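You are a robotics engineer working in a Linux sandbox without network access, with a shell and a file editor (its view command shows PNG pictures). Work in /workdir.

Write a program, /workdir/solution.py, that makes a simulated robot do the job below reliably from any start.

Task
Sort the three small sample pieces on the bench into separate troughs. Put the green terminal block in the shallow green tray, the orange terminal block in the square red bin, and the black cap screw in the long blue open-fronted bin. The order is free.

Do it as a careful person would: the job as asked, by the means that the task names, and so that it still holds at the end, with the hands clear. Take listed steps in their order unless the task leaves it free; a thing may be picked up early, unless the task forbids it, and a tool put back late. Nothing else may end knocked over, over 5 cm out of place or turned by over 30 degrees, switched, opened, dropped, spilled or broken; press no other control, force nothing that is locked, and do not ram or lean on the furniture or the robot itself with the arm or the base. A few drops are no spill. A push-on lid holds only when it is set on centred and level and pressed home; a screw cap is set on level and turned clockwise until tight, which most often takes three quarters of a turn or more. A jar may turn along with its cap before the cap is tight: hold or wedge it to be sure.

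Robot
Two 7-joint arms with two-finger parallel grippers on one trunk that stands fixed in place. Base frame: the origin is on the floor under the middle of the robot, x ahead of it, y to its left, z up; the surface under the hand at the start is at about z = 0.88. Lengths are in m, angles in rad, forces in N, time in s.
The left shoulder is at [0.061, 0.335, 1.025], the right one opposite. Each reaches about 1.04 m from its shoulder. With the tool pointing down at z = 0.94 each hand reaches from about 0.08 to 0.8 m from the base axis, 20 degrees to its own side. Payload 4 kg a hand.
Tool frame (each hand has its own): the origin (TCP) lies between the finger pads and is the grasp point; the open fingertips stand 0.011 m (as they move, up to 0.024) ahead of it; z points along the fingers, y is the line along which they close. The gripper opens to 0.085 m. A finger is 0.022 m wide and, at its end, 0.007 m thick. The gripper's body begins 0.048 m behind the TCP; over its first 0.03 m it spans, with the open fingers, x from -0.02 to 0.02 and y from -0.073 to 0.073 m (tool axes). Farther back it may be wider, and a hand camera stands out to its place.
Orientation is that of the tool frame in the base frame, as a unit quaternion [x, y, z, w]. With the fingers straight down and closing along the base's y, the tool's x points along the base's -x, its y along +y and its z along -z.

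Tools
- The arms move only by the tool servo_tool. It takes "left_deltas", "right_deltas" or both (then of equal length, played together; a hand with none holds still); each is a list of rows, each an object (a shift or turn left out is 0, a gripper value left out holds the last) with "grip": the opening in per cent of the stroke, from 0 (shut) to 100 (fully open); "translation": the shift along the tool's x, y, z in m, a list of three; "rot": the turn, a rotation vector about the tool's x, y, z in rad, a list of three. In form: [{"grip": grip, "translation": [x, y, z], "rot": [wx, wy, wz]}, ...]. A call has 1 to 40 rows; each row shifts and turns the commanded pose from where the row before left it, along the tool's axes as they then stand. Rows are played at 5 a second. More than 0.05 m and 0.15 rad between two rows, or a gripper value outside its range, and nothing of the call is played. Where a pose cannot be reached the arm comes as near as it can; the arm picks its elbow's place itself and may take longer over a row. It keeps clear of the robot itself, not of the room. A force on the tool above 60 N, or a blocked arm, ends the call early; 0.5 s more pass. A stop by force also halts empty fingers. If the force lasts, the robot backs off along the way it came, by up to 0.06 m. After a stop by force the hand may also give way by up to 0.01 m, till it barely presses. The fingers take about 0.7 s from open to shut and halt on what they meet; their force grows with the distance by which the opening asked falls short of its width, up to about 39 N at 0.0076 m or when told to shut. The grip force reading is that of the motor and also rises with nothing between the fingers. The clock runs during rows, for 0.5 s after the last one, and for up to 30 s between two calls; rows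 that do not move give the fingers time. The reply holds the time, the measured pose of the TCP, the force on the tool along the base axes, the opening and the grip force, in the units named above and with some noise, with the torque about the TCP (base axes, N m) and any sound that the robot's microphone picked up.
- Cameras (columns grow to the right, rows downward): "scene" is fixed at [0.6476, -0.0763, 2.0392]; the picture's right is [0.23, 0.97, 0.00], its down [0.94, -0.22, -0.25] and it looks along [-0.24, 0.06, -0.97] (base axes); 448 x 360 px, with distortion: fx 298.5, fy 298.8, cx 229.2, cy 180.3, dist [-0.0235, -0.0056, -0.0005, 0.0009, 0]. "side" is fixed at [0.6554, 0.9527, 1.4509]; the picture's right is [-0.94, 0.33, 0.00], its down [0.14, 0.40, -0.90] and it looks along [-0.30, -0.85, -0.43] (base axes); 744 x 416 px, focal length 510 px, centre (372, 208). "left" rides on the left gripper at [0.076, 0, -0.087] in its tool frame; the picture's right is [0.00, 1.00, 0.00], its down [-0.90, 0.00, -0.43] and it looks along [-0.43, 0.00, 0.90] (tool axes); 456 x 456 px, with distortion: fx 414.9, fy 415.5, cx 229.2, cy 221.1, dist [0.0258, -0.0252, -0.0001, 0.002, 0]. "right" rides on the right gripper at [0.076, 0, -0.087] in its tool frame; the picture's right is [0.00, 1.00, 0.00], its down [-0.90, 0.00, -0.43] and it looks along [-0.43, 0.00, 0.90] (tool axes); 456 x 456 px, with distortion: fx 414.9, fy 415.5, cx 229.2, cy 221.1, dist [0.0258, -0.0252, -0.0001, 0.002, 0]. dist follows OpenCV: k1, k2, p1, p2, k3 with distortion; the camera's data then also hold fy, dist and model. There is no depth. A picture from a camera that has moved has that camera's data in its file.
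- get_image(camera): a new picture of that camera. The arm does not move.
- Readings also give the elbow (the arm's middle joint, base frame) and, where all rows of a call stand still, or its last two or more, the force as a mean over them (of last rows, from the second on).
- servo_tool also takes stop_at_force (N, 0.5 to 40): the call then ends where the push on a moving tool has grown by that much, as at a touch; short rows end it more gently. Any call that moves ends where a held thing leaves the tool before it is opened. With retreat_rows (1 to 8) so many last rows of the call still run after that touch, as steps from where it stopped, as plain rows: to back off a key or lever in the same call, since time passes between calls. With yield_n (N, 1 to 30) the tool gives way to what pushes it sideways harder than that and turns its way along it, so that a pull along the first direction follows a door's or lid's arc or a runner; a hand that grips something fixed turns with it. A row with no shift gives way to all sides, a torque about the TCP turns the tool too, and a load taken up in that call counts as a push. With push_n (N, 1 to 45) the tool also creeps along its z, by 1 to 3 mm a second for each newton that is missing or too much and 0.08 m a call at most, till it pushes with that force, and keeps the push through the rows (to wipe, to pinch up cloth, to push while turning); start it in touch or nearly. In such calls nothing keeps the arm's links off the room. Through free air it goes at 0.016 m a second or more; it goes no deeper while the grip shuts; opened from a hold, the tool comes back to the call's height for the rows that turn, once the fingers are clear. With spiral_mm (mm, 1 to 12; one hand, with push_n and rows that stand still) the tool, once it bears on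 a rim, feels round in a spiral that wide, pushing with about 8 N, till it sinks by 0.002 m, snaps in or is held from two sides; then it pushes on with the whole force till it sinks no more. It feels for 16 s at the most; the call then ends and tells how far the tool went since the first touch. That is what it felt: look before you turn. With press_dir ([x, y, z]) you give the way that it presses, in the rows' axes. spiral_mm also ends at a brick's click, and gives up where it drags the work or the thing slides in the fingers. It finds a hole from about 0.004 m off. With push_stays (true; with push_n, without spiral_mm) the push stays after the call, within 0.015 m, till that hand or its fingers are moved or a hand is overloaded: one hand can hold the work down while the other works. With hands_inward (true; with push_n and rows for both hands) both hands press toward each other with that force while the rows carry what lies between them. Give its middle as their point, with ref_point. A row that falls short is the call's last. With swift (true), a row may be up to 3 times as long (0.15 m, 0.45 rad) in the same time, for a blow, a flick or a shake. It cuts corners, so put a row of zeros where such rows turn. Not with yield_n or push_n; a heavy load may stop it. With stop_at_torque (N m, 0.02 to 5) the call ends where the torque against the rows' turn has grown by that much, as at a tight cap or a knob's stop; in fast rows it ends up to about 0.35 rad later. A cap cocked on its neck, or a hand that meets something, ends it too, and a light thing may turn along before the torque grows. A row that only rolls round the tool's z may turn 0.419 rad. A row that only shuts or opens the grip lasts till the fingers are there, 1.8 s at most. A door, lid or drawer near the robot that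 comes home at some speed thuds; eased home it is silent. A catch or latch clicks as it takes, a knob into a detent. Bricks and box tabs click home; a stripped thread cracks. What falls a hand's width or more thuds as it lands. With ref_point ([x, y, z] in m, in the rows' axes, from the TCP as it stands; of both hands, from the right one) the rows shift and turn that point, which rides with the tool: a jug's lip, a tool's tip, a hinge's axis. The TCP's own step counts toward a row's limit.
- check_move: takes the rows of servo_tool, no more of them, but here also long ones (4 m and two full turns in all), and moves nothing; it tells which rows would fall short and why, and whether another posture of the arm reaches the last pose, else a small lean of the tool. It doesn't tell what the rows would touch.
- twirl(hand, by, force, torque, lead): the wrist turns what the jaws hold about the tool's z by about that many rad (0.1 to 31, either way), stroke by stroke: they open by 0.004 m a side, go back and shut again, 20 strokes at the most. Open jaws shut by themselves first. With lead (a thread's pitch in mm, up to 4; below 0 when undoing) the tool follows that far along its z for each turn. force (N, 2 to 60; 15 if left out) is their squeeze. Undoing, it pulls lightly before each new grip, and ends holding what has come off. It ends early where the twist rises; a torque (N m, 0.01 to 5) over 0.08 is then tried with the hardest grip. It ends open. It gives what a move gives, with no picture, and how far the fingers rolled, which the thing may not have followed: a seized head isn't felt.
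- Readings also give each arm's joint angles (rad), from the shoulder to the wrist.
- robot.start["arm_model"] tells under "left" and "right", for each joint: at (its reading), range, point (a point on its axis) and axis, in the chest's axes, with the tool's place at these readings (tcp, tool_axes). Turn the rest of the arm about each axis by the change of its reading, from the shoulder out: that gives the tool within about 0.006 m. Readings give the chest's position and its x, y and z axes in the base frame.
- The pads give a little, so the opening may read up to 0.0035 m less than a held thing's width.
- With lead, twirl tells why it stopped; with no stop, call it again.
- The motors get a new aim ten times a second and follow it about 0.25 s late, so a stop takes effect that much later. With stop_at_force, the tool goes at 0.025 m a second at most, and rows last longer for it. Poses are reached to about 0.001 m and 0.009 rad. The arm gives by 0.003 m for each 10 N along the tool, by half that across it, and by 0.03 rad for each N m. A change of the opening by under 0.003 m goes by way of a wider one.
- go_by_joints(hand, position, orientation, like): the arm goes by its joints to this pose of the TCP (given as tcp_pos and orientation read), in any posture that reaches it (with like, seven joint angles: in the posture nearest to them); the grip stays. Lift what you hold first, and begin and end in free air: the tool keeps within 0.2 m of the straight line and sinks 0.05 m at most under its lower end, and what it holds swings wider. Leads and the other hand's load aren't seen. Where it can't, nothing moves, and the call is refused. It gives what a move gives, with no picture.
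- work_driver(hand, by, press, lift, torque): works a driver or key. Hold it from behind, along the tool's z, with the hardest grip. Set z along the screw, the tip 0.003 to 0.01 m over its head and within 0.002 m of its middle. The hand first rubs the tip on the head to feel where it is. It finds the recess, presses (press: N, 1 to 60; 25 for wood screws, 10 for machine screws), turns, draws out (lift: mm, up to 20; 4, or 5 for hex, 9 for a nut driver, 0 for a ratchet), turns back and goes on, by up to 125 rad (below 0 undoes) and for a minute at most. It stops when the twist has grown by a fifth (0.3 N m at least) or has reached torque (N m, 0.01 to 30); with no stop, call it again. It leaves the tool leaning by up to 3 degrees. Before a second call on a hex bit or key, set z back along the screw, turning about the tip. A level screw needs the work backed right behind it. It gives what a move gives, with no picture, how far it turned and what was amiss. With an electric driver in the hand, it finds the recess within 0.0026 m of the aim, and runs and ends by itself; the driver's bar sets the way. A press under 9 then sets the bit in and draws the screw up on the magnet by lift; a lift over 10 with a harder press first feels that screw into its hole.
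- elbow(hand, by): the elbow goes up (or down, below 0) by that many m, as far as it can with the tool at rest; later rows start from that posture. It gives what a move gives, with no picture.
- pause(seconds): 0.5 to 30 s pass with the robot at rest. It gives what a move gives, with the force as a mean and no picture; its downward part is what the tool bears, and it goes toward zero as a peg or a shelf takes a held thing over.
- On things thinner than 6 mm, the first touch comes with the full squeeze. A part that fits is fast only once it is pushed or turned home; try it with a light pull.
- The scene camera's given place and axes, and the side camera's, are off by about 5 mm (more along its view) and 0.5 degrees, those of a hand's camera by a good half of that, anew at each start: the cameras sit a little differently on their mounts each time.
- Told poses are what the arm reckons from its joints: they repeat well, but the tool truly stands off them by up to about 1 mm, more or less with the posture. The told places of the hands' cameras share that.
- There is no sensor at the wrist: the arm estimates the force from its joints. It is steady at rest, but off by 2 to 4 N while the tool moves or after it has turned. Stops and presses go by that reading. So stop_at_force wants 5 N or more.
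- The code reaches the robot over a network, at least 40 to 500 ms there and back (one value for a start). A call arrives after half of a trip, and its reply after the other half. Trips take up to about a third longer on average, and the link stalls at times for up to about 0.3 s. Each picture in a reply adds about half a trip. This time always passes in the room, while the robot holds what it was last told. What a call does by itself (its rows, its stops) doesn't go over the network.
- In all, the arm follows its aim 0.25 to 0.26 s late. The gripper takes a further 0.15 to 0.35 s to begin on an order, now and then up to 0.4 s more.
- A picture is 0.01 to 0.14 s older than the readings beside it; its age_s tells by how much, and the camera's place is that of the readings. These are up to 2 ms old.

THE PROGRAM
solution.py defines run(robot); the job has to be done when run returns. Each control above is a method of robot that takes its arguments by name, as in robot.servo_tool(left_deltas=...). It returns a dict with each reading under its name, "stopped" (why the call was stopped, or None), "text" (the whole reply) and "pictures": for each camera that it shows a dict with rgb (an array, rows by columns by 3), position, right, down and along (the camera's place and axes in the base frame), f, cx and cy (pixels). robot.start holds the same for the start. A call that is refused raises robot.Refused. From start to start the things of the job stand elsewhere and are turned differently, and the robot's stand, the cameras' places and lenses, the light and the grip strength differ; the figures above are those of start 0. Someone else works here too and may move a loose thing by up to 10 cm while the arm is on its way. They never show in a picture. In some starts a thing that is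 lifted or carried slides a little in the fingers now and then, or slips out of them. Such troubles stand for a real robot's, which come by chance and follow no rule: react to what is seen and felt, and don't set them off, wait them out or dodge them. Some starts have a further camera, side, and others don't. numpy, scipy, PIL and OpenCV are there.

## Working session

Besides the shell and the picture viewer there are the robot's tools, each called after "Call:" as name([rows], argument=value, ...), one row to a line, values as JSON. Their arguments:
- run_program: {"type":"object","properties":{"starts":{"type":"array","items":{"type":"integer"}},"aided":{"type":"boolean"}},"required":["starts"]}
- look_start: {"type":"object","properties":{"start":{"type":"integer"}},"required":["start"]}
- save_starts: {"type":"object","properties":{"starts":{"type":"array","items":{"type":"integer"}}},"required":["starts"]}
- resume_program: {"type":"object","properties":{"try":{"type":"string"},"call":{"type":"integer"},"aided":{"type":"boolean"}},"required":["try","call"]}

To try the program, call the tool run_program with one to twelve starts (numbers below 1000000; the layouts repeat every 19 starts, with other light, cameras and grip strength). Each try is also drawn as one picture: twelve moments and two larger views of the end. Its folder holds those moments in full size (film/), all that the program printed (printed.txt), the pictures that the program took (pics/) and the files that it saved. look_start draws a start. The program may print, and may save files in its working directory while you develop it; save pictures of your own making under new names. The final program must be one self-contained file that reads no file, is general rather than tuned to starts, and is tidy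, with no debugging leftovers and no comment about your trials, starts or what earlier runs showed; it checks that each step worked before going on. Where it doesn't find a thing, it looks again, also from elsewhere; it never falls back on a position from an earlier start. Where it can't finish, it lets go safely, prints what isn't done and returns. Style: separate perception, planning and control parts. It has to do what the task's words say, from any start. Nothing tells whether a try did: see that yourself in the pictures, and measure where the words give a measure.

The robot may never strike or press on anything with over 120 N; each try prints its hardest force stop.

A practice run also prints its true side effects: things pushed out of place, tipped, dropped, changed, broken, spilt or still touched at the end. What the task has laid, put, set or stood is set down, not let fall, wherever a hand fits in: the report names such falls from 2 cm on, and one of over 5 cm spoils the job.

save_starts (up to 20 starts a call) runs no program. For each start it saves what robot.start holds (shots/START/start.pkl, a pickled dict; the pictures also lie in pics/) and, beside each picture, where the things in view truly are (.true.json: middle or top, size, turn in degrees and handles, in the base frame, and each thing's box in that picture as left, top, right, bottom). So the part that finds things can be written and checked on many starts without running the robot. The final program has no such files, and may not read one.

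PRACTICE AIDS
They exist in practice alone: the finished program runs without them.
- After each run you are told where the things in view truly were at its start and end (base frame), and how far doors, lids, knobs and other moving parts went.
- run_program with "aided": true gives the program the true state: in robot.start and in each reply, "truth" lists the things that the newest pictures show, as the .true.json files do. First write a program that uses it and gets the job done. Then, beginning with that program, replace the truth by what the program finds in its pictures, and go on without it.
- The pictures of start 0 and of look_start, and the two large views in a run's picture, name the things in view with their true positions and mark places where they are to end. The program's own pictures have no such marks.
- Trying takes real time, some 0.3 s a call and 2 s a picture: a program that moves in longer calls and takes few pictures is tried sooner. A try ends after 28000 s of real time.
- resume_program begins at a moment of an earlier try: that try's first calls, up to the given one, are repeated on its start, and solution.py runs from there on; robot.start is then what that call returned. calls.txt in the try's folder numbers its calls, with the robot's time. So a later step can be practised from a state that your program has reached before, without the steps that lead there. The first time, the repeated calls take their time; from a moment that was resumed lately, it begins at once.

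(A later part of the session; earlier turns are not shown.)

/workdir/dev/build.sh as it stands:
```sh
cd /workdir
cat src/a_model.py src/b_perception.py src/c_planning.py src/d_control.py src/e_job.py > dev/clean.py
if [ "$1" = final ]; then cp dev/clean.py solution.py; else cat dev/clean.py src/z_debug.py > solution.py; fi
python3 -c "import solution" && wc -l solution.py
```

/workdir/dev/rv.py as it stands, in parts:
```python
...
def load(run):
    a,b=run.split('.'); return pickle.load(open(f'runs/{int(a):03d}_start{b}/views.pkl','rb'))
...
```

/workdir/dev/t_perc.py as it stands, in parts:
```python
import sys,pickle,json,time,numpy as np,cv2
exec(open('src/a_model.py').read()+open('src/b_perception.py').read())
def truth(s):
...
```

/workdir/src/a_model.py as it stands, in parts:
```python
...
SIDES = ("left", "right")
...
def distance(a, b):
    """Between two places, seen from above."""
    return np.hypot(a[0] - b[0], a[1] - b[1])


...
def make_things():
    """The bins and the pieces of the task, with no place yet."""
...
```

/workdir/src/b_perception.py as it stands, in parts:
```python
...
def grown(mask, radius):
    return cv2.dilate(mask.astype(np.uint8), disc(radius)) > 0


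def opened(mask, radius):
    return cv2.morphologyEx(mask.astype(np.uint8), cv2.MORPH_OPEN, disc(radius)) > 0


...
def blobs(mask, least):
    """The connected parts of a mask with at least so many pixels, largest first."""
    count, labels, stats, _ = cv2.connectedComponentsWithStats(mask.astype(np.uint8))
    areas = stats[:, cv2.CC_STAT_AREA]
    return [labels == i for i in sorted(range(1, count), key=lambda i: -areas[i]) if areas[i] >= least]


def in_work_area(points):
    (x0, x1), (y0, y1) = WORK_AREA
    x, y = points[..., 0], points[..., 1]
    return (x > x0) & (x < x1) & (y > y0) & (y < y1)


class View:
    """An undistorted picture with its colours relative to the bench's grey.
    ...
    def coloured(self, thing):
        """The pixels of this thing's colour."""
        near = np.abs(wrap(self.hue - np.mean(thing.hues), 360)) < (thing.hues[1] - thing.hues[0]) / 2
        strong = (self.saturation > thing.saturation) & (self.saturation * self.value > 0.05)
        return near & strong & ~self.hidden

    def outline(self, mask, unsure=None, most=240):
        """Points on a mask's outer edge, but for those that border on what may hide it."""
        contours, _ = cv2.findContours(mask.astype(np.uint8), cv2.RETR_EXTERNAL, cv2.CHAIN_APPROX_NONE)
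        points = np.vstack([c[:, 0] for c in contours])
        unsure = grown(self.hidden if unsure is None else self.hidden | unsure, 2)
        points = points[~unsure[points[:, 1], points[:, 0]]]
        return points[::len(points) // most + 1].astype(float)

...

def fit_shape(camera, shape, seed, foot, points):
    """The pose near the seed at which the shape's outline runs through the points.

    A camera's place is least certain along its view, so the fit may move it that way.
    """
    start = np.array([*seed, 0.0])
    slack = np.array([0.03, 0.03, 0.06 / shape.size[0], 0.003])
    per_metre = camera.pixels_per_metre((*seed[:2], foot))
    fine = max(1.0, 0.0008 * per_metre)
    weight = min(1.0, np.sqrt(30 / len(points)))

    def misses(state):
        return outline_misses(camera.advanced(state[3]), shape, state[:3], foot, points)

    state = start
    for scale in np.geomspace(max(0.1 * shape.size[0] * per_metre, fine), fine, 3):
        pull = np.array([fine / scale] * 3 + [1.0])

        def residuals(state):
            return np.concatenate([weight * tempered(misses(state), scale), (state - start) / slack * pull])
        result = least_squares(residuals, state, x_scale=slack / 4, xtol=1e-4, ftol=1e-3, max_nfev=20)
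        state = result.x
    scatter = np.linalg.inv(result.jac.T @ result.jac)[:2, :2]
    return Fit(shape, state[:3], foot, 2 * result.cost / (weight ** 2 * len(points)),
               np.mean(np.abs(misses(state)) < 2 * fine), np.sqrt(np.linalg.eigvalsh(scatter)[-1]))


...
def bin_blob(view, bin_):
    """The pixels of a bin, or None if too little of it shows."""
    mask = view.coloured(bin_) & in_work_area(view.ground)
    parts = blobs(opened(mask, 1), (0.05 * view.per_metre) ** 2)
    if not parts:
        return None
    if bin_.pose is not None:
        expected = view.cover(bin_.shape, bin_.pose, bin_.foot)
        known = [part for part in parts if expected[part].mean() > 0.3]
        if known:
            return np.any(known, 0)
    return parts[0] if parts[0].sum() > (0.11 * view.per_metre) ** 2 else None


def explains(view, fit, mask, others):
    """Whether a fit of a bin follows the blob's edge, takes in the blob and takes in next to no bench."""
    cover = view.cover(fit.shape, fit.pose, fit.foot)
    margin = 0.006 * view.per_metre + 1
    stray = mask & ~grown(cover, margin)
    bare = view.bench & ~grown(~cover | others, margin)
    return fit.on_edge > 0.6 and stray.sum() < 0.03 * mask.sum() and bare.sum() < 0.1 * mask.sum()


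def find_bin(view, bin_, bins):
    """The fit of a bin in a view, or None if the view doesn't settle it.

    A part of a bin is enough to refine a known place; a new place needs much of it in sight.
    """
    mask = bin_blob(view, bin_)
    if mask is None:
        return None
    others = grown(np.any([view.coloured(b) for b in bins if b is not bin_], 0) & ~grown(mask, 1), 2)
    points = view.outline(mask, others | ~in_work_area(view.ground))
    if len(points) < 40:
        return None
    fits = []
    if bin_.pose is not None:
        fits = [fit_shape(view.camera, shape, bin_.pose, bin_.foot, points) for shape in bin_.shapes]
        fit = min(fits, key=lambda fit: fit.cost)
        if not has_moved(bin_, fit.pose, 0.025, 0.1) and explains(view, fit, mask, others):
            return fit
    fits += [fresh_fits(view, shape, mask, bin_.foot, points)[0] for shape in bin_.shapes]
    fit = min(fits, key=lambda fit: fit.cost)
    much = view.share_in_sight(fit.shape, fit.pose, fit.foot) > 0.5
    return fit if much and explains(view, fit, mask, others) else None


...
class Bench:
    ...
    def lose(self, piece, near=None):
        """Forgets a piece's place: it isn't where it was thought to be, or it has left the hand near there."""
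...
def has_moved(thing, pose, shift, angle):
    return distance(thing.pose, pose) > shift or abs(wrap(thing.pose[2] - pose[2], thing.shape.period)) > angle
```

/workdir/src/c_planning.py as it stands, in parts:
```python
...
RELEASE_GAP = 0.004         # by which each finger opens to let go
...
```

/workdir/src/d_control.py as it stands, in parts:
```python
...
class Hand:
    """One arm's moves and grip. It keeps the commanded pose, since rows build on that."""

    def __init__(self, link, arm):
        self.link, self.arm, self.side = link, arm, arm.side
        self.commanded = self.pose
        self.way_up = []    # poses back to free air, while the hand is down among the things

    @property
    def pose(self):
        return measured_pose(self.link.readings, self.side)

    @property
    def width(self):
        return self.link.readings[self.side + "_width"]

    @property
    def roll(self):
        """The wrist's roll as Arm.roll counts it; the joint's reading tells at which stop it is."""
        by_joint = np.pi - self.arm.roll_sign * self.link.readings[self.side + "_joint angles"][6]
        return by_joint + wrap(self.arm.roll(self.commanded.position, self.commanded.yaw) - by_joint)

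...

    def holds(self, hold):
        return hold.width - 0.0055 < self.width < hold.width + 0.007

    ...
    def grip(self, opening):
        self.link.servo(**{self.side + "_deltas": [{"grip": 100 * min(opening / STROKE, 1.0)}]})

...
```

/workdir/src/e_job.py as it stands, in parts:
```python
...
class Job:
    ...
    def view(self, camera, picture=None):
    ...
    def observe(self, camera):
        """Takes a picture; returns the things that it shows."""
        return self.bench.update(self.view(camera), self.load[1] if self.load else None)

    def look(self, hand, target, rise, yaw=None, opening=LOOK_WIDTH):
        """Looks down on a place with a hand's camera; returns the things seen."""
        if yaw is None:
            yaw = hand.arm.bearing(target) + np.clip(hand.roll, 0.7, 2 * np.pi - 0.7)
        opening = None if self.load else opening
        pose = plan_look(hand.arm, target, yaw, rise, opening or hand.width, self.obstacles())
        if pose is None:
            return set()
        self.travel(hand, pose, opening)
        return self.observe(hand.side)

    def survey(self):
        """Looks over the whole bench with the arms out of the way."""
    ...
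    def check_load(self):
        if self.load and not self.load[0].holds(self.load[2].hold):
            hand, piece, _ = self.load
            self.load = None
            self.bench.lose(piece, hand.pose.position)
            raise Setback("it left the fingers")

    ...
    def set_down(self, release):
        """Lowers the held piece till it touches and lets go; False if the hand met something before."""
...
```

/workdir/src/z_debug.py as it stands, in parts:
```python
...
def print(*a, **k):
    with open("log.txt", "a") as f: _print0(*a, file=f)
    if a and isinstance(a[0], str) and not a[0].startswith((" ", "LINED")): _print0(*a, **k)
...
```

Call:
run_program(starts=[12,15,0,1,3,7], aided=true)

```text
start 12: the program ran to its end; ended at 143 s after 85 calls; force stops 0; side effects: none; picture: runs/008_start12/film.png
truly, at the start (base frame, m): terminal block middle [0.45, 0.149, 0.893], turned 76.0 degrees; green pass tray middle [0.628, 0.03, 0.902], turned -90.0 degrees; terminal block middle [0.4, -0.239, 0.893], turned -150.0 degrees; red reject bin middle [0.539, -0.277, 0.92], turned 93.0 degrees; cap screw middle [0.355, 0.262, 0.886], turned -165.0 degrees; screw bin middle [0.44, 0.469, 0.942], turned 86.0 degrees
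truly, at the end (base frame, m): terminal block middle [0.625, 0.031, 0.897], turned 89.0 degrees; green pass tray middle [0.628, 0.03, 0.902], turned -90.0 degrees; terminal block middle [0.542, -0.277, 0.897], turned -177.0 degrees; red reject bin middle [0.539, -0.277, 0.92], turned 93.0 degrees; cap screw middle [0.411, 0.472, 0.89], turned 175.0 degrees; screw bin middle [0.44, 0.469, 0.942], turned 86.0 degrees
truly, parts that move: top drawer slides from 0 (shut) to 420 (open) mm: 0 at the start, 0 to 0 on the way, 0 at the end; test fixture clamp turns from 90 (shut) to 0 (open) degrees: 0 at the start, 0 to 0 on the way, 0 at the end; test fixture tilting table turns from 0 (shut) to 65 (open) degrees: 0 at the start, 0 to 0 on the way, 0 at the end; shuttle button slides from 0 (shut) to 4 (open) mm: -0 at the start, -0 to -0 on the way, -0 at the end; index button slides from 0 (shut) to 4 (open) mm: -0 at the start, -0 to -0 on the way, -0 at the end; home button slides from 0 (shut) to 4 (open) mm: -0 at the start, -0 to -0 on the way, -0 at the end; parts scale tare button slides from 0 (shut) to 2 (open) mm: -0 at the start, -0 to -0 on the way, -0 at the end; zero button slides from 0 (shut) to 4 (open) mm: -0 at the start, -0 to -0 on the way, -0 at the end
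green terminal block is in the green tray
orange terminal block is in the red bin
black cap screw is in the blue bin
cpu 9 s

start 15: the program ran to its end; ended at 204 s after 104 calls; force stops 0; side effects: none; picture: runs/008_start15/film.png
truly, at the start (base frame, m): terminal block middle [0.571, 0.18, 0.893], turned 128.0 degrees; green pass tray middle [0.532, 0.012, 0.902], turned 169.0 degrees; terminal block middle [0.428, -0.145, 0.893], turned 38.0 degrees; red reject bin middle [0.57, -0.225, 0.92], turned -90.0 degrees; cap screw middle [0.374, 0.232, 0.886], turned 27.0 degrees; screw bin middle [0.558, 0.36, 0.942], turned 127.0 degrees
truly, at the end (base frame, m): terminal block middle [0.53, 0.01, 0.897], turned 78.0 degrees; green pass tray middle [0.532, 0.012, 0.902], turned 169.0 degrees; terminal block middle [0.57, -0.225, 0.897], turned 0.0 degrees; red reject bin middle [0.57, -0.225, 0.92], turned -90.0 degrees; cap screw middle [0.541, 0.347, 0.889], turned 37.0 degrees; screw bin middle [0.558, 0.36, 0.942], turned 127.0 degrees
truly, parts that move: top drawer slides from 0 (shut) to 420 (open) mm: 0 at the start, 0 to 0 on the way, 0 at the end; test fixture clamp turns from 90 (shut) to 0 (open) degrees: 0 at the start, 0 to 0 on the way, 0 at the end; index button slides from 0 (shut) to 4 (open) mm: -0 at the start, -0 to -0 on the way, -0 at the end; test fixture tilting table turns from 0 (shut) to 65 (open) degrees: 0 at the start, 0 to 0 on the way, 0 at the end; shuttle button slides from 0 (shut) to 4 (open) mm: -0 at the start, -0 to -0 on the way, -0 at the end; home button slides from 0 (shut) to 4 (open) mm: -0 at the start, -0 to -0 on the way, -0 at the end; zero button slides from 0 (shut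) to 4 (open) mm: -0 at the start, -0 to -0 on the way, -0 at the end; parts scale tare button slides from 0 (shut) to 2 (open) mm: -0 at the start, -0 to -0 on the way, -0 at the end
orange terminal block: the fingers shut to 0.000 m, which isn't its width
green terminal block is in the green tray
orange terminal block is in the red bin
black cap screw is in the blue bin
cpu 16 s

start 0: the program ran to its end; ended at 166 s after 86 calls; force stops 0; side effects: none; picture: runs/008_start0/film.png
truly, at the start (base frame, m): terminal block middle [0.395, 0.183, 0.893], turned 80.0 degrees; green pass tray middle [0.593, 0.007, 0.902], turned -92.0 degrees; terminal block middle [0.384, -0.168, 0.893], turned 2.0 degrees; red reject bin middle [0.416, -0.305, 0.92], turned -82.0 degrees; cap screw middle [0.341, 0.175, 0.886], turned 13.0 degrees; screw bin middle [0.461, 0.427, 0.942], turned -32.0 degrees
truly, at the end (base frame, m): terminal block middle [0.594, 0.005, 0.897], turned 88.0 degrees; green pass tray middle [0.593, 0.007, 0.902], turned -92.0 degrees; terminal block middle [0.415, -0.305, 0.897], turned 7.0 degrees; red reject bin middle [0.416, -0.305, 0.92], turned -82.0 degrees; cap screw middle [0.477, 0.454, 0.89], turned 58.0 degrees; screw bin middle [0.461, 0.427, 0.942], turned -32.0 degrees
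truly, parts that move: top drawer slides from 0 (shut) to 420 (open) mm: 0 at the start, 0 to 0 on the way, 0 at the end; test fixture clamp turns from 90 (shut) to 0 (open) degrees: 0 at the start, 0 to 0 on the way, 0 at the end; test fixture tilting table turns from 0 (shut) to 65 (open) degrees: 0 at the start, 0 to 0 on the way, 0 at the end; parts scale tare button slides from 0 (shut) to 2 (open) mm: -0 at the start, -0 to -0 on the way, -0 at the end; zero button slides from 0 (shut) to 4 (open) mm: -0 at the start, -0 to -0 on the way, -0 at the end; home button slides from 0 (shut) to 4 (open) mm: -0 at the start, -0 to -0 on the way, -0 at the end; shuttle button slides from 0 (shut) to 4 (open) mm: -0 at the start, -0 to -0 on the way, -0 at the end; index button slides from 0 (shut) to 4 (open) mm: -0 at the start, -0 to -0 on the way, -0 at the end
green terminal block is in the green tray
orange terminal block is in the red bin
black cap screw is in the blue bin
cpu 9 s

start 1: the program ran to its end; ended at 154 s after 88 calls; force stops 0; side effects: none; picture: runs/008_start1/film.png
truly, at the start (base frame, m): terminal block middle [0.454, 0.123, 0.893], turned 132.0 degrees; green pass tray middle [0.65, 0.03, 0.902], turned -90.0 degrees; terminal block middle [0.391, -0.055, 0.893], turned 110.0 degrees; red reject bin middle [0.462, -0.247, 0.92], turned -121.0 degrees; cap screw middle [0.498, 0.066, 0.886], turned 77.0 degrees; screw bin middle [0.665, 0.329, 0.942], turned -37.0 degrees
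truly, at the end (base frame, m): terminal block middle [0.65, 0.028, 0.897], turned 90.0 degrees; green pass tray middle [0.65, 0.03, 0.902], turned -90.0 degrees; terminal block middle [0.462, -0.248, 0.897], turned 59.0 degrees; red reject bin middle [0.462, -0.247, 0.92], turned -121.0 degrees; cap screw middle [0.684, 0.354, 0.89], turned 53.0 degrees; screw bin middle [0.665, 0.329, 0.942], turned -37.0 degrees
truly, parts that move: top drawer slides from 0 (shut) to 420 (open) mm: 0 at the start, 0 to 0 on the way, 0 at the end; parts scale tare button slides from 0 (shut) to 2 (open) mm: -0 at the start, -0 to -0 on the way, -0 at the end; middle drawer slides from 0 (shut) to 420 (open) mm: 0 at the start, 0 to 0 on the way, 0 at the end; zero button slides from 0 (shut) to 4 (open) mm: -0 at the start, -0 to -0 on the way, -0 at the end; home button slides from 0 (shut) to 4 (open) mm: -0 at the start, -0 to -0 on the way, -0 at the end; shuttle button slides from 0 (shut) to 4 (open) mm: -0 at the start, -0 to -0 on the way, -0 at the end; index button slides from 0 (shut) to 4 (open) mm: -0 at the start, -0 to -0 on the way, -0 at the end; emergency stop slides from 0 (shut) to 9 (open) mm: 0 at the start, 0 to 0 on the way, 0 at the end
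green terminal block is in the green tray
orange terminal block is in the red bin
black cap screw is in the blue bin
cpu 9 s

start 3: the program ran to its end; ended at 145 s after 84 calls; force stops 0; side effects: none; picture: runs/008_start3/film.png
truly, at the start (base frame, m): terminal block middle [0.37, 0.106, 0.893], turned 169.0 degrees; green pass tray middle [0.65, 0.011, 0.902], turned 2.0 degrees; terminal block middle [0.581, -0.137, 0.893], turned 46.0 degrees; red reject bin middle [0.623, -0.317, 0.92], turned -93.0 degrees; cap screw middle [0.382, -0.031, 0.886], turned 3.0 degrees; screw bin middle [0.495, 0.357, 0.942], turned 155.0 degrees
truly, at the end (base frame, m): terminal block middle [0.651, 0.011, 0.897], turned -179.0 degrees; green pass tray middle [0.65, 0.011, 0.902], turned 2.0 degrees; terminal block middle [0.625, -0.317, 0.897], turned -2.0 degrees; red reject bin middle [0.623, -0.317, 0.92], turned -92.0 degrees; cap screw middle [0.485, 0.336, 0.889], turned 66.0 degrees; screw bin middle [0.495, 0.357, 0.942], turned 155.0 degrees
truly, parts that move: top drawer slides from 0 (shut) to 420 (open) mm: 0 at the start, 0 to 0 on the way, 0 at the end; parts scale tare button slides from 0 (shut) to 2 (open) mm: -0 at the start, -0 to -0 on the way, -0 at the end; zero button slides from 0 (shut) to 4 (open) mm: -0 at the start, -0 to -0 on the way, -0 at the end; home button slides from 0 (shut) to 4 (open) mm: -0 at the start, -0 to -0 on the way, -0 at the end; shuttle button slides from 0 (shut) to 4 (open) mm: -0 at the start, -0 to -0 on the way, -0 at the end; index button slides from 0 (shut) to 4 (open) mm: -0 at the start, -0 to -0 on the way, -0 at the end; emergency stop slides from 0 (shut) to 9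 (open) mm: 0 at the start, 0 to 0 on the way, 0 at the end; station button slides from 0 (shut) to 4 (open) mm: -0 at the start, -0 to -0 on the way, -0 at the end
green terminal block is in the green tray
orange terminal block is in the red bin
black cap screw is in the blue bin
cpu 10 s

start 7: the program ran to its end; ended at 197 s after 102 calls; force stops 0; side effects: none; picture: runs/008_start7/film.png
truly, at the start (base frame, m): terminal block middle [0.4, 0.257, 0.893], turned 77.0 degrees; green pass tray middle [0.616, -0.076, 0.902], turned -177.0 degrees; terminal block middle [0.348, -0.061, 0.893], turned -114.0 degrees; red reject bin middle [0.45, -0.325, 0.92], turned -176.0 degrees; cap screw middle [0.394, -0.101, 0.886], turned 101.0 degrees; screw bin middle [0.722, 0.221, 0.942], turned 129.0 degrees
truly, at the end (base frame, m): terminal block middle [0.617, -0.077, 0.897], turned 93.0 degrees; green pass tray middle [0.616, -0.076, 0.902], turned -177.0 degrees; terminal block middle [0.452, -0.323, 0.897], turned -176.0 degrees; red reject bin middle [0.45, -0.325, 0.92], turned -176.0 degrees; cap screw middle [0.697, 0.201, 0.889], turned -141.0 degrees; screw bin middle [0.722, 0.221, 0.942], turned 129.0 degrees
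truly, parts that move: parts scale tare button slides from 0 (shut) to 2 (open) mm: -0 at the start, -0 to -0 on the way, -0 at the end; home button slides from 0 (shut) to 4 (open) mm: -0 at the start, -0 to -0 on the way, -0 at the end; zero button slides from 0 (shut) to 4 (open) mm: -0 at the start, -0 to -0 on the way, -0 at the end; shuttle button slides from 0 (shut) to 4 (open) mm: -0 at the start, -0 to -0 on the way, -0 at the end; index button slides from 0 (shut) to 4 (open) mm: -0 at the start, -0 to -0 on the way, -0 at the end; top drawer slides from 0 (shut) to 420 (open) mm: 0 at the start, 0 to 0 on the way, 0 at the end; emergency stop slides from 0 (shut) to 9 (open) mm: 0 at the start, 0 to 0 on the way, 0 at the end; middle drawer slides from 0 (shut) to 420 (open) mm: 0 at the start, 0 to 0 on the way, 0 at the end
black cap screw: it left the fingers
between pieces: the left hand was stopped: stopped in row 1 (left hand): the held thing left the tool; the commanded pose is now the measured one
green terminal block is in the green tray
orange terminal block is in the red bin
black cap screw is in the blue bin
cpu 12 s
```

```bash
cd /workdir; cat runs/008_start15/log.txt | cut -c1-230; echo ------; cat runs/008_start7/log.txt | cut -c1-260
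```

```text
   v0 #0 scene grB[-10.2 -2.0 0.1] reB[-9.6 -0.3 0.4] blB[-13.7 -0.3 -0.1] gr[-11.3 -0.8 0.1] or[-10.1 -2.3 -4.3] bl[-11.2 -2.3 -3.4]
   v1 #0 left grB[0.4 -1.4 -0.4] blB[0.5 1.4 -0.1] gr[-2.2 -0.6 6.4] bl[-1.3 0.0 -0.0]
   v2 #0 right grB[2.2 4.4 -0.5] reB[0.7 2.4 -0.1] or[-0.7 1.7 0.0]
     #1 t=7.0 straighten left [ 2.26 -0.49  1.29  1.34  0.5   1.9   2.31] -> [ 0.28  0.06  0.05  1.31 -0.    1.76  2.91] [0.3864, 0.2495, 1.1968] None
   v3 #5 scene grB[2.2 4.4 -0.5] reB[0.7 2.4 -0.1] blB[0.5 1.4 -0.1] gr[-2.2 -0.6 6.4] or[-0.7 1.7 0.0] bl[-1.3 0.0 -0.0]
   v4 #7 left blB[-1.4 1.5 0.1] bl[-1.4 -1.1 -0.1]
   v5 #9 left blB[-1.4 -0.2 -0.2] bl[0.5 -3.7 -0.8]
   v6 #11 left bl[3.6 -1.6 0.0]
   v7 #13 left grB[3.3 -0.4 0.1] blB[3.2 3.6 0.3] bl[1.3 1.0 0.3]
 calibrated left [-2.  -1.4  0. ]
   v8 #15 left bl[1.7 -0.6 -1.0]
   v9 #16 scene grB[3.3 -0.4 0.1] reB[0.7 2.4 -0.1] blB[3.2 3.6 0.3] gr[-2.2 -0.6 6.4] or[-0.7 1.7 0.0]
LINED UP black cap screw (True, 'left', 0.008, 0.028, 0.016, 0.01)
 descend #19 left to [0.371 0.229 0.905] lean 0.00: height -1.6 mm; lateral [-0.3 -0.1] [1.2, 0.1, 4.4] [ 0.2  0.2 -0.1  2.1  0.   0.8 -0.8]
 grip #21 0.000 -> 0.0077
   v10 #24 left blB[4.4 2.1 -0.1]
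   v11 #25 scene grB[3.3 -0.4 0.1] reB[0.7 2.4 -0.1] blB[4.4 2.1 -0.1] gr[-2.2 -0.6 6.4] or[-0.7 1.7 0.0]
   v12 #27 left blB[0.3 -1.2 -0.1] gr[1.6 -1.4 0.2]
   v13 #29 left 
     #31 t=64.3 left stop: stopped in row 9 (left hand): the force on the tool changed by as much as was asked; the commanded pose now li [0.5384, 0.3436, 0.9083] [-1.0, 1.1, 1.6] w 0.0077 []
 descend #31 left to [0.538 0.344 0.909] lean 0.00: height -0.6 mm; lateral [ 0.1 -0.2] [-1.0, 1.1, 1.6] [-0.   0.5  0.   1.6 -0.   1.  -0.6]
 grip #32 0.016 -> 0.0156
   v14 #35 left blB[0.3 -1.2 -0.4] bl[1.2 -0.8 0.2]
   v15 #37 left grB[2.5 -4.6 -0.2] blB[2.2 1.3 -0.4] gr[1.3 -1.1 -0.7]
   v16 #38 scene grB[2.5 -4.6 -0.2] reB[0.7 2.4 -0.1] blB[2.2 1.3 -0.4] or[-0.7 1.7 0.0]
LINED UP green terminal block (True, 'left', 0.027, 0.047, 0.022, 0.0)
 descend #41 left to [0.572 0.179 0.906] lean 0.00: height 0.4 mm; lateral [-0.4  0.6] [-0.7, 0.6, -0.9] [ 0.1  0.7 -0.3  1.4  0.2  1.1  0.5]
 grip #42 0.000 -> 0.0269
   v17 #45 left grB[0.3 -2.1 -0.2]
   v18 #47 left 
     #49 t=96.6 left stop: stopped in row 9 (left hand): the force on the tool changed by as much as was asked; the commanded pose now li [0.531, 0.0095, 0.9106] [-2.6, -1.2, 1.1] w 0.0269 []
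 descend #49 left to [0.532 0.01  0.911] lean 0.00: height -0.1 mm; lateral [-1.3 -0.4] [-2.6, -1.2, 1.1] [ 0.3  0.8 -0.5  1.2  0.4  1.2  0.9]
 grip #50 0.035 -> 0.0348
   v19 #53 left grB[0.3 -1.9 -0.4] gr[2.1 6.2 -0.0]
   v20 #59 right grB[0.5 8.0 0.4] reB[1.7 2.7 -0.3] or[0.1 2.5 -0.2]
   v21 #61 right reB[3.4 -1.6 -0.0] or[1.7 -1.5 -0.2]
   v22 #63 right grB[-1.0 3.5 0.1] reB[-1.7 -2.1 -0.3] or[-1.5 -3.6 0.4]
   v23 #65 right grB[-3.2 4.3 -0.3] or[-3.6 0.0 0.7]
 calibrated right [-0.1 -3.   0. ]
     #66 t=131.0 straighten right [ 1.07  0.28  0.81  1.5  -0.2   1.45 -2.14] -> [ 0.48  0.25  0.02  1.46 -0.01  1.44 -2.34] [0.4277, -0.1432, 1.0799] None
   v24 #68 right grB[-1.6 4.3 0.1] reB[-1.3 -1.4 -0.5] or[-1.3 -1.0 -1.1]
   v25 #69 scene grB[-1.6 4.3 0.1] reB[-1.3 -1.4 -0.5] blB[2.2 1.3 -0.4]
LINED UP orange terminal block (True, 'right', 0.027, 0.035, 0.0114, 1.37)
 descend #72 right to [ 0.424 -0.143  0.913] lean 0.24: height -0.2 mm; lateral [-0.3 -0.6] [-0.1, -1.0, -0.6] [ 0.4  0.4 -0.4  1.9  0.5  1.  -0.4]
 grip #73 0.000 -> 0.0000
 grip #74 0.035 -> 0.0348
orange terminal block: the fingers shut to 0.000 m, which isn't its width
   v26 #78 scene grB[-1.6 4.3 0.1] reB[-1.3 -1.4 -0.5] blB[2.2 1.3 -0.4]
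   v27 #81 right grB[-1.5 4.0 -0.1] reB[-1.3 -1.1 -0.4]
   v28 #83 right grB[-1.5 4.0 0.9] reB[0.7 -1.8 0.1] or[-1.8 -2.1 0.4]
   v29 #85 right or[-1.3 -1.0 -1.6]
   v30 #86 scene grB[-1.5 4.0 0.9] reB[0.7 -1.8 0.1] blB[2.2 1.3 -0.4]
LINED UP orange terminal block (True, 'right', 0.027, 0.047, 0.0141, 0.04)
 descend #89 right to [ 0.41  -0.241  0.906] lean 0.00: height 0.1 mm; lateral [ 0.2 -0.4] [1.1, -1.5, 0.1] [ 0.   0.3 -0.2  2.   0.1  0.8  0.4]
 grip #90 0.000 -> 0.0269
   v31 #93 right reB[-1.5 0.5 -0.4]
   v32 #95 right 
     #97 t=193.4 right stop: stopped in row 9 (right hand): the force on the tool changed by as much as was asked; the commanded pose now l [0.5683, -0.2246, 0.9109] [-0.4, 0.4, 0.6] w 0.0269 []
 descend #97 right to [ 0.569 -0.225  0.911] lean 0.00: height 0.2 mm; lateral [-0.2 -0.1] [-0.4, 0.4, 0.6] [ 0.1  0.6 -0.1  1.4  0.1  1.1 -0.3]
 grip #98 0.035 -> 0.0348
   v33 #101 right reB[-1.8 0.4 -0.4] or[-1.8 -0.0 -1.7]
   v34 #104 scene grB[-1.5 4.0 0.9] reB[-1.8 0.4 -0.4] blB[2.2 1.3 -0.4]
green terminal block is in the green tray
orange terminal block is in the red bin
black cap screw is in the blue bin
cpu 16 s
------
   v0 #0 scene grB[11.4 -6.1 0.6] reB[11.6 -3.8 0.1] blB[7.5 -9.0 -0.3] gr[17.8 -6.1 -35.9] or[11.6 -6.0 -7.1] bl[12.3 -3.8 1.2]
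   v1 #0 left grB[4.6 0.2 0.4] blB[6.9 3.4 -0.2] gr[0.5 2.6 -8.8]
   v2 #0 right grB[5.9 -0.8 0.3] reB[4.0 -1.1 -0.3] or[3.5 1.0 0.8] bl[3.5 -0.3 0.6]
   v3 #5 scene grB[5.9 -0.8 0.3] reB[4.0 -1.1 -0.3] blB[6.9 3.4 -0.2] gr[0.5 2.6 -8.8] or[3.5 1.0 0.8] bl[3.5 -0.3 0.6]
   v4 #7 left gr[-0.6 1.9 -5.9]
   v5 #9 left gr[0.9 0.1 1.9]
   v6 #11 left gr[2.5 0.9 -0.5]
   v7 #13 left gr[0.2 2.6 3.7]
 calibrated left [-1.1 -0.8  0. ]
   v8 #15 left gr[0.7 1.3 -0.1]
   v9 #16 scene grB[5.9 -0.8 0.3] reB[4.0 -1.1 -0.3] blB[6.9 3.4 -0.2] or[3.5 1.0 0.8] bl[3.5 -0.3 0.6]
LINED UP green terminal block (True, 'left', 0.027, 0.047, inf, 0.01)
 descend #19 left to [0.401 0.258 0.906] lean 0.00: height 0.2 mm; lateral [0.1 0.9] [-1.6, -1.7, -0.3] [ 0.5  0.3  0.3  2.  -0.1  0.8 -1.4]
 grip #20 0.000 -> 0.0272
   v10 #24 left grB[1.9 0.6 0.6]
   v11 #26 left 
     #28 t=53.7 left stop: stopped in row 8 (left hand): the force on the tool changed by as much as was asked; the commanded pose now li [0.6178, -0.0745, 0.9106] [-0.9, 1.7, 2.6] w 0.0272 []
 descend #28 left to [ 0.618 -0.075  0.911] lean 0.00: height -0.1 mm; lateral [-0.1  0.9] [-0.9, 1.7, 2.6] [ 0.7  1.1  0.3  0.5 -0.3  1.6 -2.2]
 grip #29 0.035 -> 0.0348
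   v12 #32 left grB[1.6 1.7 0.6] gr[1.8 0.5 0.2]
   v13 #34 left bl[2.0 -0.1 0.3]
   v14 #35 scene grB[1.6 1.7 0.6] reB[4.0 -1.1 -0.3] blB[6.9 3.4 -0.2]
LINED UP black cap screw (True, 'left', 0.008, 0.028, 0.0171, 0.01)
 descend #38 left to [ 0.397 -0.106  0.905] lean 0.00: height -1.7 mm; lateral [ 0.3 -1.2] [-1.2, 4.5, 1.4] [ 0.8  0.7 -0.3  1.3  0.2  1.1  0.3]
 grip #40 0.000 -> 0.0080
black cap screw: it left the fingers
     #42 t=79.2 left stop: stopped in row 1 (left hand): the held thing left the tool; the commanded pose is now the measured one [0.3979, -0.1068, 0.9622] [-1.0, 1.7, -2.4] w 0.0 []
between pieces: the left hand was stopped: stopped in row 1 (left hand): the held thing left the tool; the commanded pose is now the measured one
   v15 #46 scene grB[1.6 1.7 0.6] reB[4.0 -1.1 -0.3] blB[6.9 3.4 -0.2] or[3.5 1.0 0.8] bl[11.6 -3.8 2.2]
   v16 #49 right grB[6.0 0.2 0.2] or[3.6 0.2 0.4] bl[3.0 0.8 0.2]
   v17 #51 right grB[4.1 -4.3 0.2] or[0.8 -3.3 -0.9] bl[0.5 -2.1 -0.1]
   v18 #53 right or[-1.2 -0.9 -0.7] bl[-3.1 0.9 -0.1]
   v19 #55 right grB[2.4 2.1 -0.2] or[1.1 2.7 0.9]
 calibrated right [ 2.7 -0.3  0. ]
   v20 #57 right or[0.5 -1.5 0.0]
   v21 #58 scene grB[2.4 2.1 -0.2] reB[4.0 -1.1 -0.3] blB[6.9 3.4 -0.2] bl[-3.1 0.9 -0.1]
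LINED UP orange terminal block (True, 'right', 0.027, 0.047, 0.0618, 0.01)
 descend #61 right to [ 0.349 -0.062  0.906] lean 0.00: height 1.7 mm; lateral [-1.2  1.4] [-1.4, -0.7, -1.9] [ 0.7  0.4 -0.1  1.9  0.   0.9  0.4]
 grip #62 0.000 -> 0.0272
   v22 #65 right reB[1.2 0.0 -0.5]
   v23 #67 right 
     #69 t=135.2 right stop: stopped in row 6 (right hand): the force on the tool changed by as much as was asked; the commanded pose now l [0.4519, -0.3232, 0.9155] [-1.7, 0.6, -0.5] w 0.0269 []
 descend #69 right to [ 0.451 -0.325  0.911] lean 0.00: height 4.8 mm; lateral [0.7 1.8] [-1.7, 0.6, -0.5] [ 0.2  0.4  0.3  1.9 -0.1  0.9  0.2]
 grip #70 0.035 -> 0.0348
   v24 #73 right reB[-1.8 -0.2 -0.2] or[-1.0 -0.8 -0.9]
   v25 #78 left bl[2.2 0.4 0.4]
   v26 #79 scene grB[2.4 2.1 -0.2] reB[-1.8 -0.2 -0.2] blB[6.9 3.4 -0.2]
LINED UP black cap screw (True, 'left', 0.008, 0.028, 0.0098, 0.78)
 descend #82 left to [ 0.409 -0.168  0.907] lean 0.10: height -1.9 mm; lateral [1.2 0.6] [-1.4, -0.1, 2.6] [ 0.8  0.8 -0.3  1.1  0.2  1.2 -0.6]
 grip #84 0.000 -> 0.0077
   v27 #88 left grB[2.8 -2.4 1.8] blB[5.4 5.3 0.2]
   v28 #89 scene grB[2.8 -2.4 1.8] reB[-1.8 -0.2 -0.2]
   v29 #91 left grB[4.0 -2.5 2.0] blB[-0.2 1.1 0.2]
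   v30 #93 left 
     #95 t=184.3 left stop: stopped in row 10 (left hand): the force on the tool changed by as much as was asked; the commanded pose now l [0.7034, 0.2068, 0.9085] [1.1, -0.6, -1.4] w 0.0077 []
 descend #95 left to [0.702 0.206 0.909] lean 0.00: height -0.4 mm; lateral [1.  0.5] [1.1, -0.6, -1.4] [ 0.2  1.  -0.1  0.8  0.1  1.4 -0.9]
 grip #96 0.016 -> 0.0156
   v31 #99 left blB[16.3 11.5 -0.1] bl[1.5 0.9 0.9]
   v32 #102 scene grB[4.0 -2.5 2.0] reB[-1.8 -0.2 -0.2] blB[16.3 11.5 -0.1]
green terminal block is in the green tray
orange terminal block is in the red bin
black cap screw is in the blue bin
cpu 12 s
```

View /workdir/runs/008_start7/film.png

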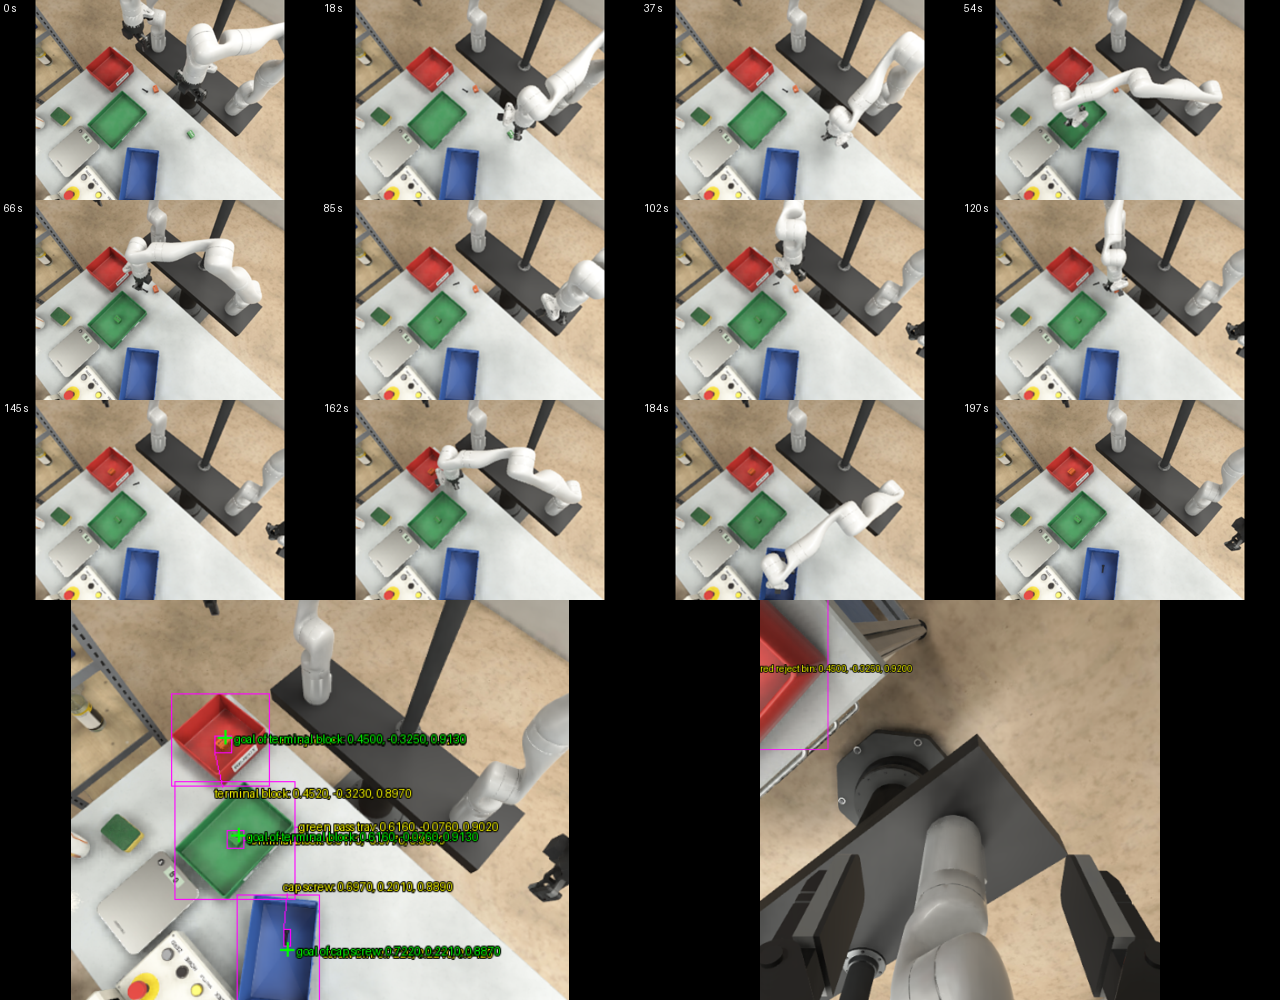

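```bash
cd /workdir && cat > dev/ed.py <<'F'
def edit(p, pairs):
    s=open(p).read()
    for a,b in pairs:
        assert s.count(a)==1,(p,a,s.count(a))
        s=s.replace(a,b)
    open(p,'w').write(s)
F
python3 - <<'F'
import sys; sys.path.insert(0,'dev')
from ed import edit
edit('src/b_perception.py',[
('''def fit_shape(camera, shape, seed, foot, points):
    """The pose near the seed at which the shape's outline runs through the points.
''','''def fit_shape(camera, shape, seed, foot, points, leeway=0.03):
    """The pose near the seed (whose place is known to about leeway) at which the outline runs through the points.
'''),
("slack = np.array([0.03, 0.03, 0.06","slack = np.array([leeway, leeway, 0.06"),
('''def explains(view, fit, mask, others):
    """Whether a fit of a bin follows the blob's edge, takes in the blob and takes in next to no bench."""
    cover = view.cover(fit.shape, fit.pose, fit.foot)
''','''def other_bins_mask(view, bin_, bins, mask):
    return grown(np.any([view.coloured(b) for b in bins if b is not bin_], 0) & ~grown(mask, 1), 2)


def explains(view, place, mask, others):
    """Whether a bin at this place (a Fit or a Thing) takes in its blob and next to no bench."""
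    cover = view.cover(place.shape, place.pose, place.foot)
'''),
("    return fit.on_edge > 0.6 and stray.sum() < 0.03 * mask.sum() and bare.sum() < 0.1 * mask.sum()\n",
'''    return stray.sum() < 0.03 * mask.sum() and bare.sum() < 0.1 * mask.sum()


def still_stands(view, bin_, bins):
    """Whether a view agrees with a bin's known place, even from too near to show its outline."""
    mask = bin_blob(view, bin_)
    return mask is not None and explains(view, bin_, mask, other_bins_mask(view, bin_, bins, mask))
'''),
("    others = grown(np.any([view.coloured(b) for b in bins if b is not bin_], 0) & ~grown(mask, 1), 2)\n    points","    others = other_bins_mask(view, bin_, bins, mask)\n    points"),
("""        fits = [fit_shape(view.camera, shape, bin_.pose, bin_.foot, points) for shape in bin_.shapes]
""","""        leeway = 0.005 if bin_.sharp and view.close else 0.02
        fits = [fit_shape(view.camera, shape, bin_.pose, bin_.foot, points, leeway) for shape in bin_.shapes]
"""),
("0.025, 0.1) and explains(view, fit, mask, others):","0.025, 0.1) and fit.on_edge > 0.6 and explains(view, fit, mask, others):"),
("return fit if much and explains(","return fit if much and fit.on_edge > 0.6 and explains("),
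("    mask = view.coloured(bin_) & in_work_area(view.ground)\n    parts = blobs(opened(mask, 1), (0.05","    mask = view.coloured(bin_) & in_work_area(view.ground)\n    parts = blobs(opened(mask, 1), (0.05"),
])
edit('src/e_job.py',[
('''        if self.load and not self.load[0].holds(self.load[2].hold):
            hand, piece, _ = self.load
            self.load = None
            self.bench.lose(piece, hand.pose.position)
''','''        if self.load and self.load[0].is_shut:
            hand, piece, _ = self.load
            self.load = None
            self.bench.lose(piece, hand.pose.position)
            hand.grip(2 * RELEASE_GAP)
'''),
('''                self.observe(hand.side)
                if not has_moved(bin_, before, max(0.004, release.clearance / 2), 0.1) and self.set_down(release):
''','''                if still_stands(self.view(hand.side), bin_, self.bench.bins) and self.set_down(release):
'''),
])
edit('src/d_control.py',[
('''    def holds(self, hold):
''','''    @property
    def is_shut(self):
        return self.width < 0.003

    def holds(self, hold):
'''),
])
F
cat dev/t_log.py; cat dev/t_logrep.py
```

```text
# perception on logged views against the truth: t_log.py tag run...
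import sys; sys.path.insert(0,'dev')
from rv import *
NM={'green pass tray':'green tray','red reject bin':'red bin','screw bin':'blue bin','cap screw':'black cap screw'}
def truths(V):
    """per view: name -> (pose, z) carried forward"""
    cur={}; out=[]
    for r in V:
        for t in r['truth'] or []:
            n=NM.get(t['name'])
            c=np.array(t['centre']); yaw=np.radians(t.get('yaw',0)+(90 if n=='blue bin' else 0))
            if n is None:
                if 'green terminal block' not in cur: n='green terminal block'
                elif 'orange terminal block' not in cur: n='orange terminal block' if np.linalg.norm(cur['green terminal block'][0][:2]-c[:2])>.01 else 'green terminal block'
                else:
                    v=r.get('_v') or View(r['name'],r['picture'],r['readings'],*r['args'])
                    d={k:np.linalg.norm(cur[k][0][:2]-c[:2]) for k in('green terminal block','orange terminal block')}
                    n=min(d,key=d.get)
                    if d[n]>.005:
                        u=v.camera.project(c).astype(int); p=v.rgb[max(u[1]-1,0):u[1]+2,max(u[0]-1,0):u[0]+2].reshape(-1,3)
                        if len(p): n='green terminal block' if p[:,1].mean()>p[:,0].mean() else 'orange terminal block'
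            cur[n]=(np.array([*c[:2],yaw]),c[2])
        out.append(dict(cur))
    return out
if __name__=='__main__':
  rng=np.random.default_rng(0); log=[]
  for run in sys.argv[2:]:
    V=load(run)[:66]; TT=truths(V)
    for i,(r,T) in enumerate(zip(V,TT)):
        v=View(r['name'],r['picture'],r['readings'],*r['args']); bins,pieces=make_things(); cal=bool(np.any(r['args'][0]))
        for b in bins: b.pose=T[b.name][0]
        for b in bins:
            t=T[b.name][0]; sh=v.share_in_sight(b.shape,t,.88)
            if sh<.03: continue
            for kind in('near','far'):
                a=rng.uniform(0,6.3)
                b.pose=t+(rng.normal(0,1,3)*[.006,.006,.02] if kind=='near' else np.array([np.cos(a),np.sin(a),0])*rng.uniform(.03,.1)+[0,0,rng.normal(0,.02)])
                f=find_bin(v,b,bins); log.append((f'{run}:{i}',v.close,cal,b.name,kind,sh,None if f is None else err(f,t),f and f.on_edge,f and f.spread,(b.pose-t)[:2]*1000))
            b.pose=t
        F={p.name:find_piece(v,p,bins) for p in pieces}
        for nm,fs,tn,shape in(('block',F['green terminal block']+F['orange terminal block'],'terminal block',LYING_BLOCK),('screw',F['black cap screw'],'cap screw',LYING_SCREW)):
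            ts=[np.array([*t['centre'][:2],np.radians(t.get('yaw',0))]) for t in r['truth'] if t['name']==tn and t['centre'][2]<.91]
            for f in fs:
                if not any(distance(f.pose,t)<.025 for t in ts): log.append((f'{run}:{i}',v.close,cal,nm,'false',0,f.pose,f.on_edge,f.spread))
            for t in ts:
                good=[f for f in fs if distance(f.pose,t)<.025]; sh=v.share_in_sight(shape,t,.88)
                if sh>.9 or good:
                    f=good[0] if good else None; inb=[b.name[:2] for b in bins if b.covers(t)]
                    log.append((f'{run}:{i}',v.close,cal,nm,'in '+inb[0] if inb else 'bench',sh,None if f is None else err(f,t),f and f.on_edge,f and f.shape is UPENDED_BLOCK,np.linalg.norm(v.camera.project([*t[:2],.89])-228)))
  pickle.dump(log,open(f'dev/L_{sys.argv[1]}.pkl','wb'))
import pickle,numpy as np,collections,glob,sys
np.set_printoptions(precision=1,suppress=True,linewidth=200)
L=sum([pickle.load(open(f,'rb')) for f in glob.glob('dev/L_*.pkl')],[])
G=collections.defaultdict(list)
for l in L: G[l[1],l[3],l[4]].append(l)
for k in sorted(G):
    g=G[k]; nm=('hand ' if k[0] else 'scene ')+k[1]+' '+k[2]
    if k[2]=='false': print(nm,len(g),[(l[0],l[6][:2].round(2).tolist()) for l in g[:6]]); continue
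    isbin='block' not in k[1] and 'screw' not in k[1]
    big=[l for l in g if l[5]>(.4 if isbin else .9) and (isbin or not k[0] or l[9]<130)]
    ok=[l for l in g if l[6] is not None]; e=np.array([l[6] for l in ok]).reshape(-1,3); d=np.hypot(e[:,0],e[:,1])
    eb=np.array([l[6] for l in big if l[6] is not None and (l[2] or not k[0])]).reshape(-1,3)
    print(nm,'n',len(g),'found',len(ok),'| central',len(big),'missed',[l[0] for l in big if l[6] is None][:8], sum(l[6] is None for l in big))
    if len(eb): print('      central cal err p50/p90/max',np.percentile(np.hypot(eb[:,0],eb[:,1]),[50,90,100]),'yaw',np.percentile(np.abs(eb[:,2]),[50,90,100]), 'upended' if not isbin else '', sum(bool(l[8]) for l in ok) if not isbin else '')
    bad=sorted([l for l in ok if np.hypot(*l[6][:2])>(12 if k[0] else 22) or abs(l[6][2])>(5 if isbin else 20 if k[0] else 200)],key=lambda l:-np.hypot(*l[6][:2]))
    if bad: print('      bad',len(bad),[(l[0],l[6].round().tolist(),round(float(l[5]),2),round(1000*float(l[8]),1)) for l in bad[:5]])
```

```bash
cd /workdir && cat dev/rv.py | head -20; cat > dev/t_stand.py <<'F'
import sys; sys.path.insert(0,'dev')
from rv import *
rng=np.random.default_rng(0)
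for run in sys.argv[1:]:
    V=load(run)
    for i,r in enumerate(V):
        if r['name'] in SIDES and r['args'][2] and not r['after']:
            v=View(r['name'],r['picture'],r['readings'],*r['args']); bins,_=make_things()
            for b in bins: b.pose=r['before'][b.name]
            b=min(bins,key=lambda b:distance(b.pose,r['readings'][r['name']+'_tcp_pos'])); p0=b.pose.copy(); out=[]
            for sh in b.shapes:
                b.shape=sh; b.pose=p0; mask=bin_blob(v,b); others=other_bins_mask(v,b,bins,mask); cover=v.cover(sh,p0,.88); m=0.006*v.per_metre+1
                out.append('stray %.3f bare %.3f'%((mask&~grown(cover,m)).sum()/mask.sum(),(v.bench&~grown(~cover|others,m)).sum()/mask.sum()))
            res=[]
            for d in(0,.01,.02,.04,.08):
                k=0
                for a in np.arange(8)*np.pi/4:
                    b.pose=p0+d*np.array([np.cos(a),np.sin(a),0]); ok=False
                    for sh in b.shapes:
                        b.shape=sh; ok|=still_stands(v,b,bins)
                    k+=ok
                res.append(int(k))
            print(run,i,b.name,out,res)
F
export OMP_NUM_THREADS=1; python3 dev/t_stand.py 8.0 8.1 8.3 & python3 dev/t_stand.py 8.7 8.12 8.15; wait
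```

```text
# re-run perception on logged views: rv.py run:view ...
import sys,pickle,glob; sys.path.insert(0,'dev')
from t_ov import *
def load(run):
    a,b=run.split('.'); return pickle.load(open(f'runs/{int(a):03d}_start{b}/views.pkl','rb'))
def rebuild(r):
    v=View(r['name'],r['picture'],r['readings'],*r['args']); bins,pieces=make_things()
    for t in bins+pieces: t.pose=r['before'].get(t.name)
    NM={'green pass tray':0,'red reject bin':1,'screw bin':2}
    for t in r['truth'] or []:
        if t['name'] in NM: bins[NM[t['name']]].pose=np.array([*t['centre'][:2],np.radians(t['yaw']+90*(t['name']=='screw bin'))])
    return v,bins,pieces
if __name__=='__main__':
  ims=[];k=1.0 if len(sys.argv)>7 else 1.3; S=int(456*k)+1
  for a in sys.argv[1:]:
    run,i=a.split(':'); r=load(run)[int(i)]; v,bins,pieces=rebuild(r); im=base(v,k)
    for b in bins:
        f=find_bin(v,b,bins); m=bin_blob(v,b)
        if m is not None:
            for p in v.outline(m,~in_work_area(v.ground)): cv2.circle(im,tuple(((p+.5)*k).astype(int)),1,(0,0,0),-1)
8.7 11 green tray ['stray 0.000 bare 0.000'] [8, 8, 8, 5, 3]
8.7 23 red bin ['stray 0.000 bare 0.000'] [8, 8, 7, 5, 2]
8.7 30 blue bin ['stray 0.000 bare 0.000', 'stray 0.000 bare 0.000'] [8, 8, 8, 6, 1]
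8.12 13 blue bin ['stray 0.000 bare 0.000', 'stray 0.000 bare 0.000'] [8, 8, 8, 6, 1]
8.12 18 green tray ['stray 0.000 bare 0.000'] [8, 8, 8, 7, 1]
8.12 27 red bin ['stray 0.000 bare 0.000'] [8, 8, 7, 5, 2]
8.15 13 blue bin ['stray 0.000 bare 0.000', 'stray 0.000 bare 0.000'] [8, 8, 8, 7, 1]
8.15 18 green tray ['stray 0.000 bare 0.000'] [8, 8, 8, 5, 3]
8.15 32 red bin ['stray 0.000 bare 0.000'] [8, 8, 8, 5, 1]
8.0 11 blue bin ['stray 0.000 bare 0.000', 'stray 0.000 bare 0.000'] [8, 8, 8, 6, 0]
8.0 16 green tray ['stray 0.000 bare 0.000'] [8, 8, 8, 7, 1]
8.0 25 red bin ['stray 0.000 bare 0.000'] [8, 8, 7, 5, 2]
8.1 11 red bin ['stray 0.000 bare 0.001'] [8, 8, 8, 6, 2]
8.1 20 green tray ['stray 0.000 bare 0.000'] [8, 8, 8, 7, 1]
8.1 25 blue bin ['stray 0.000 bare 0.000', 'stray 0.000 bare 0.000'] [8, 8, 8, 7, 1]
8.3 11 green tray ['stray 0.000 bare 0.000'] [8, 8, 8, 6, 1]
8.3 16 blue bin ['stray 0.000 bare 0.000', 'stray 0.000 bare 0.000'] [8, 8, 8, 6, 0]
8.3 25 red bin ['stray 0.000 bare 0.000'] [8, 8, 8, 5, 2]
```

```bash
cd /workdir && sh dev/build.sh
```

```text
1535 solution.py
```

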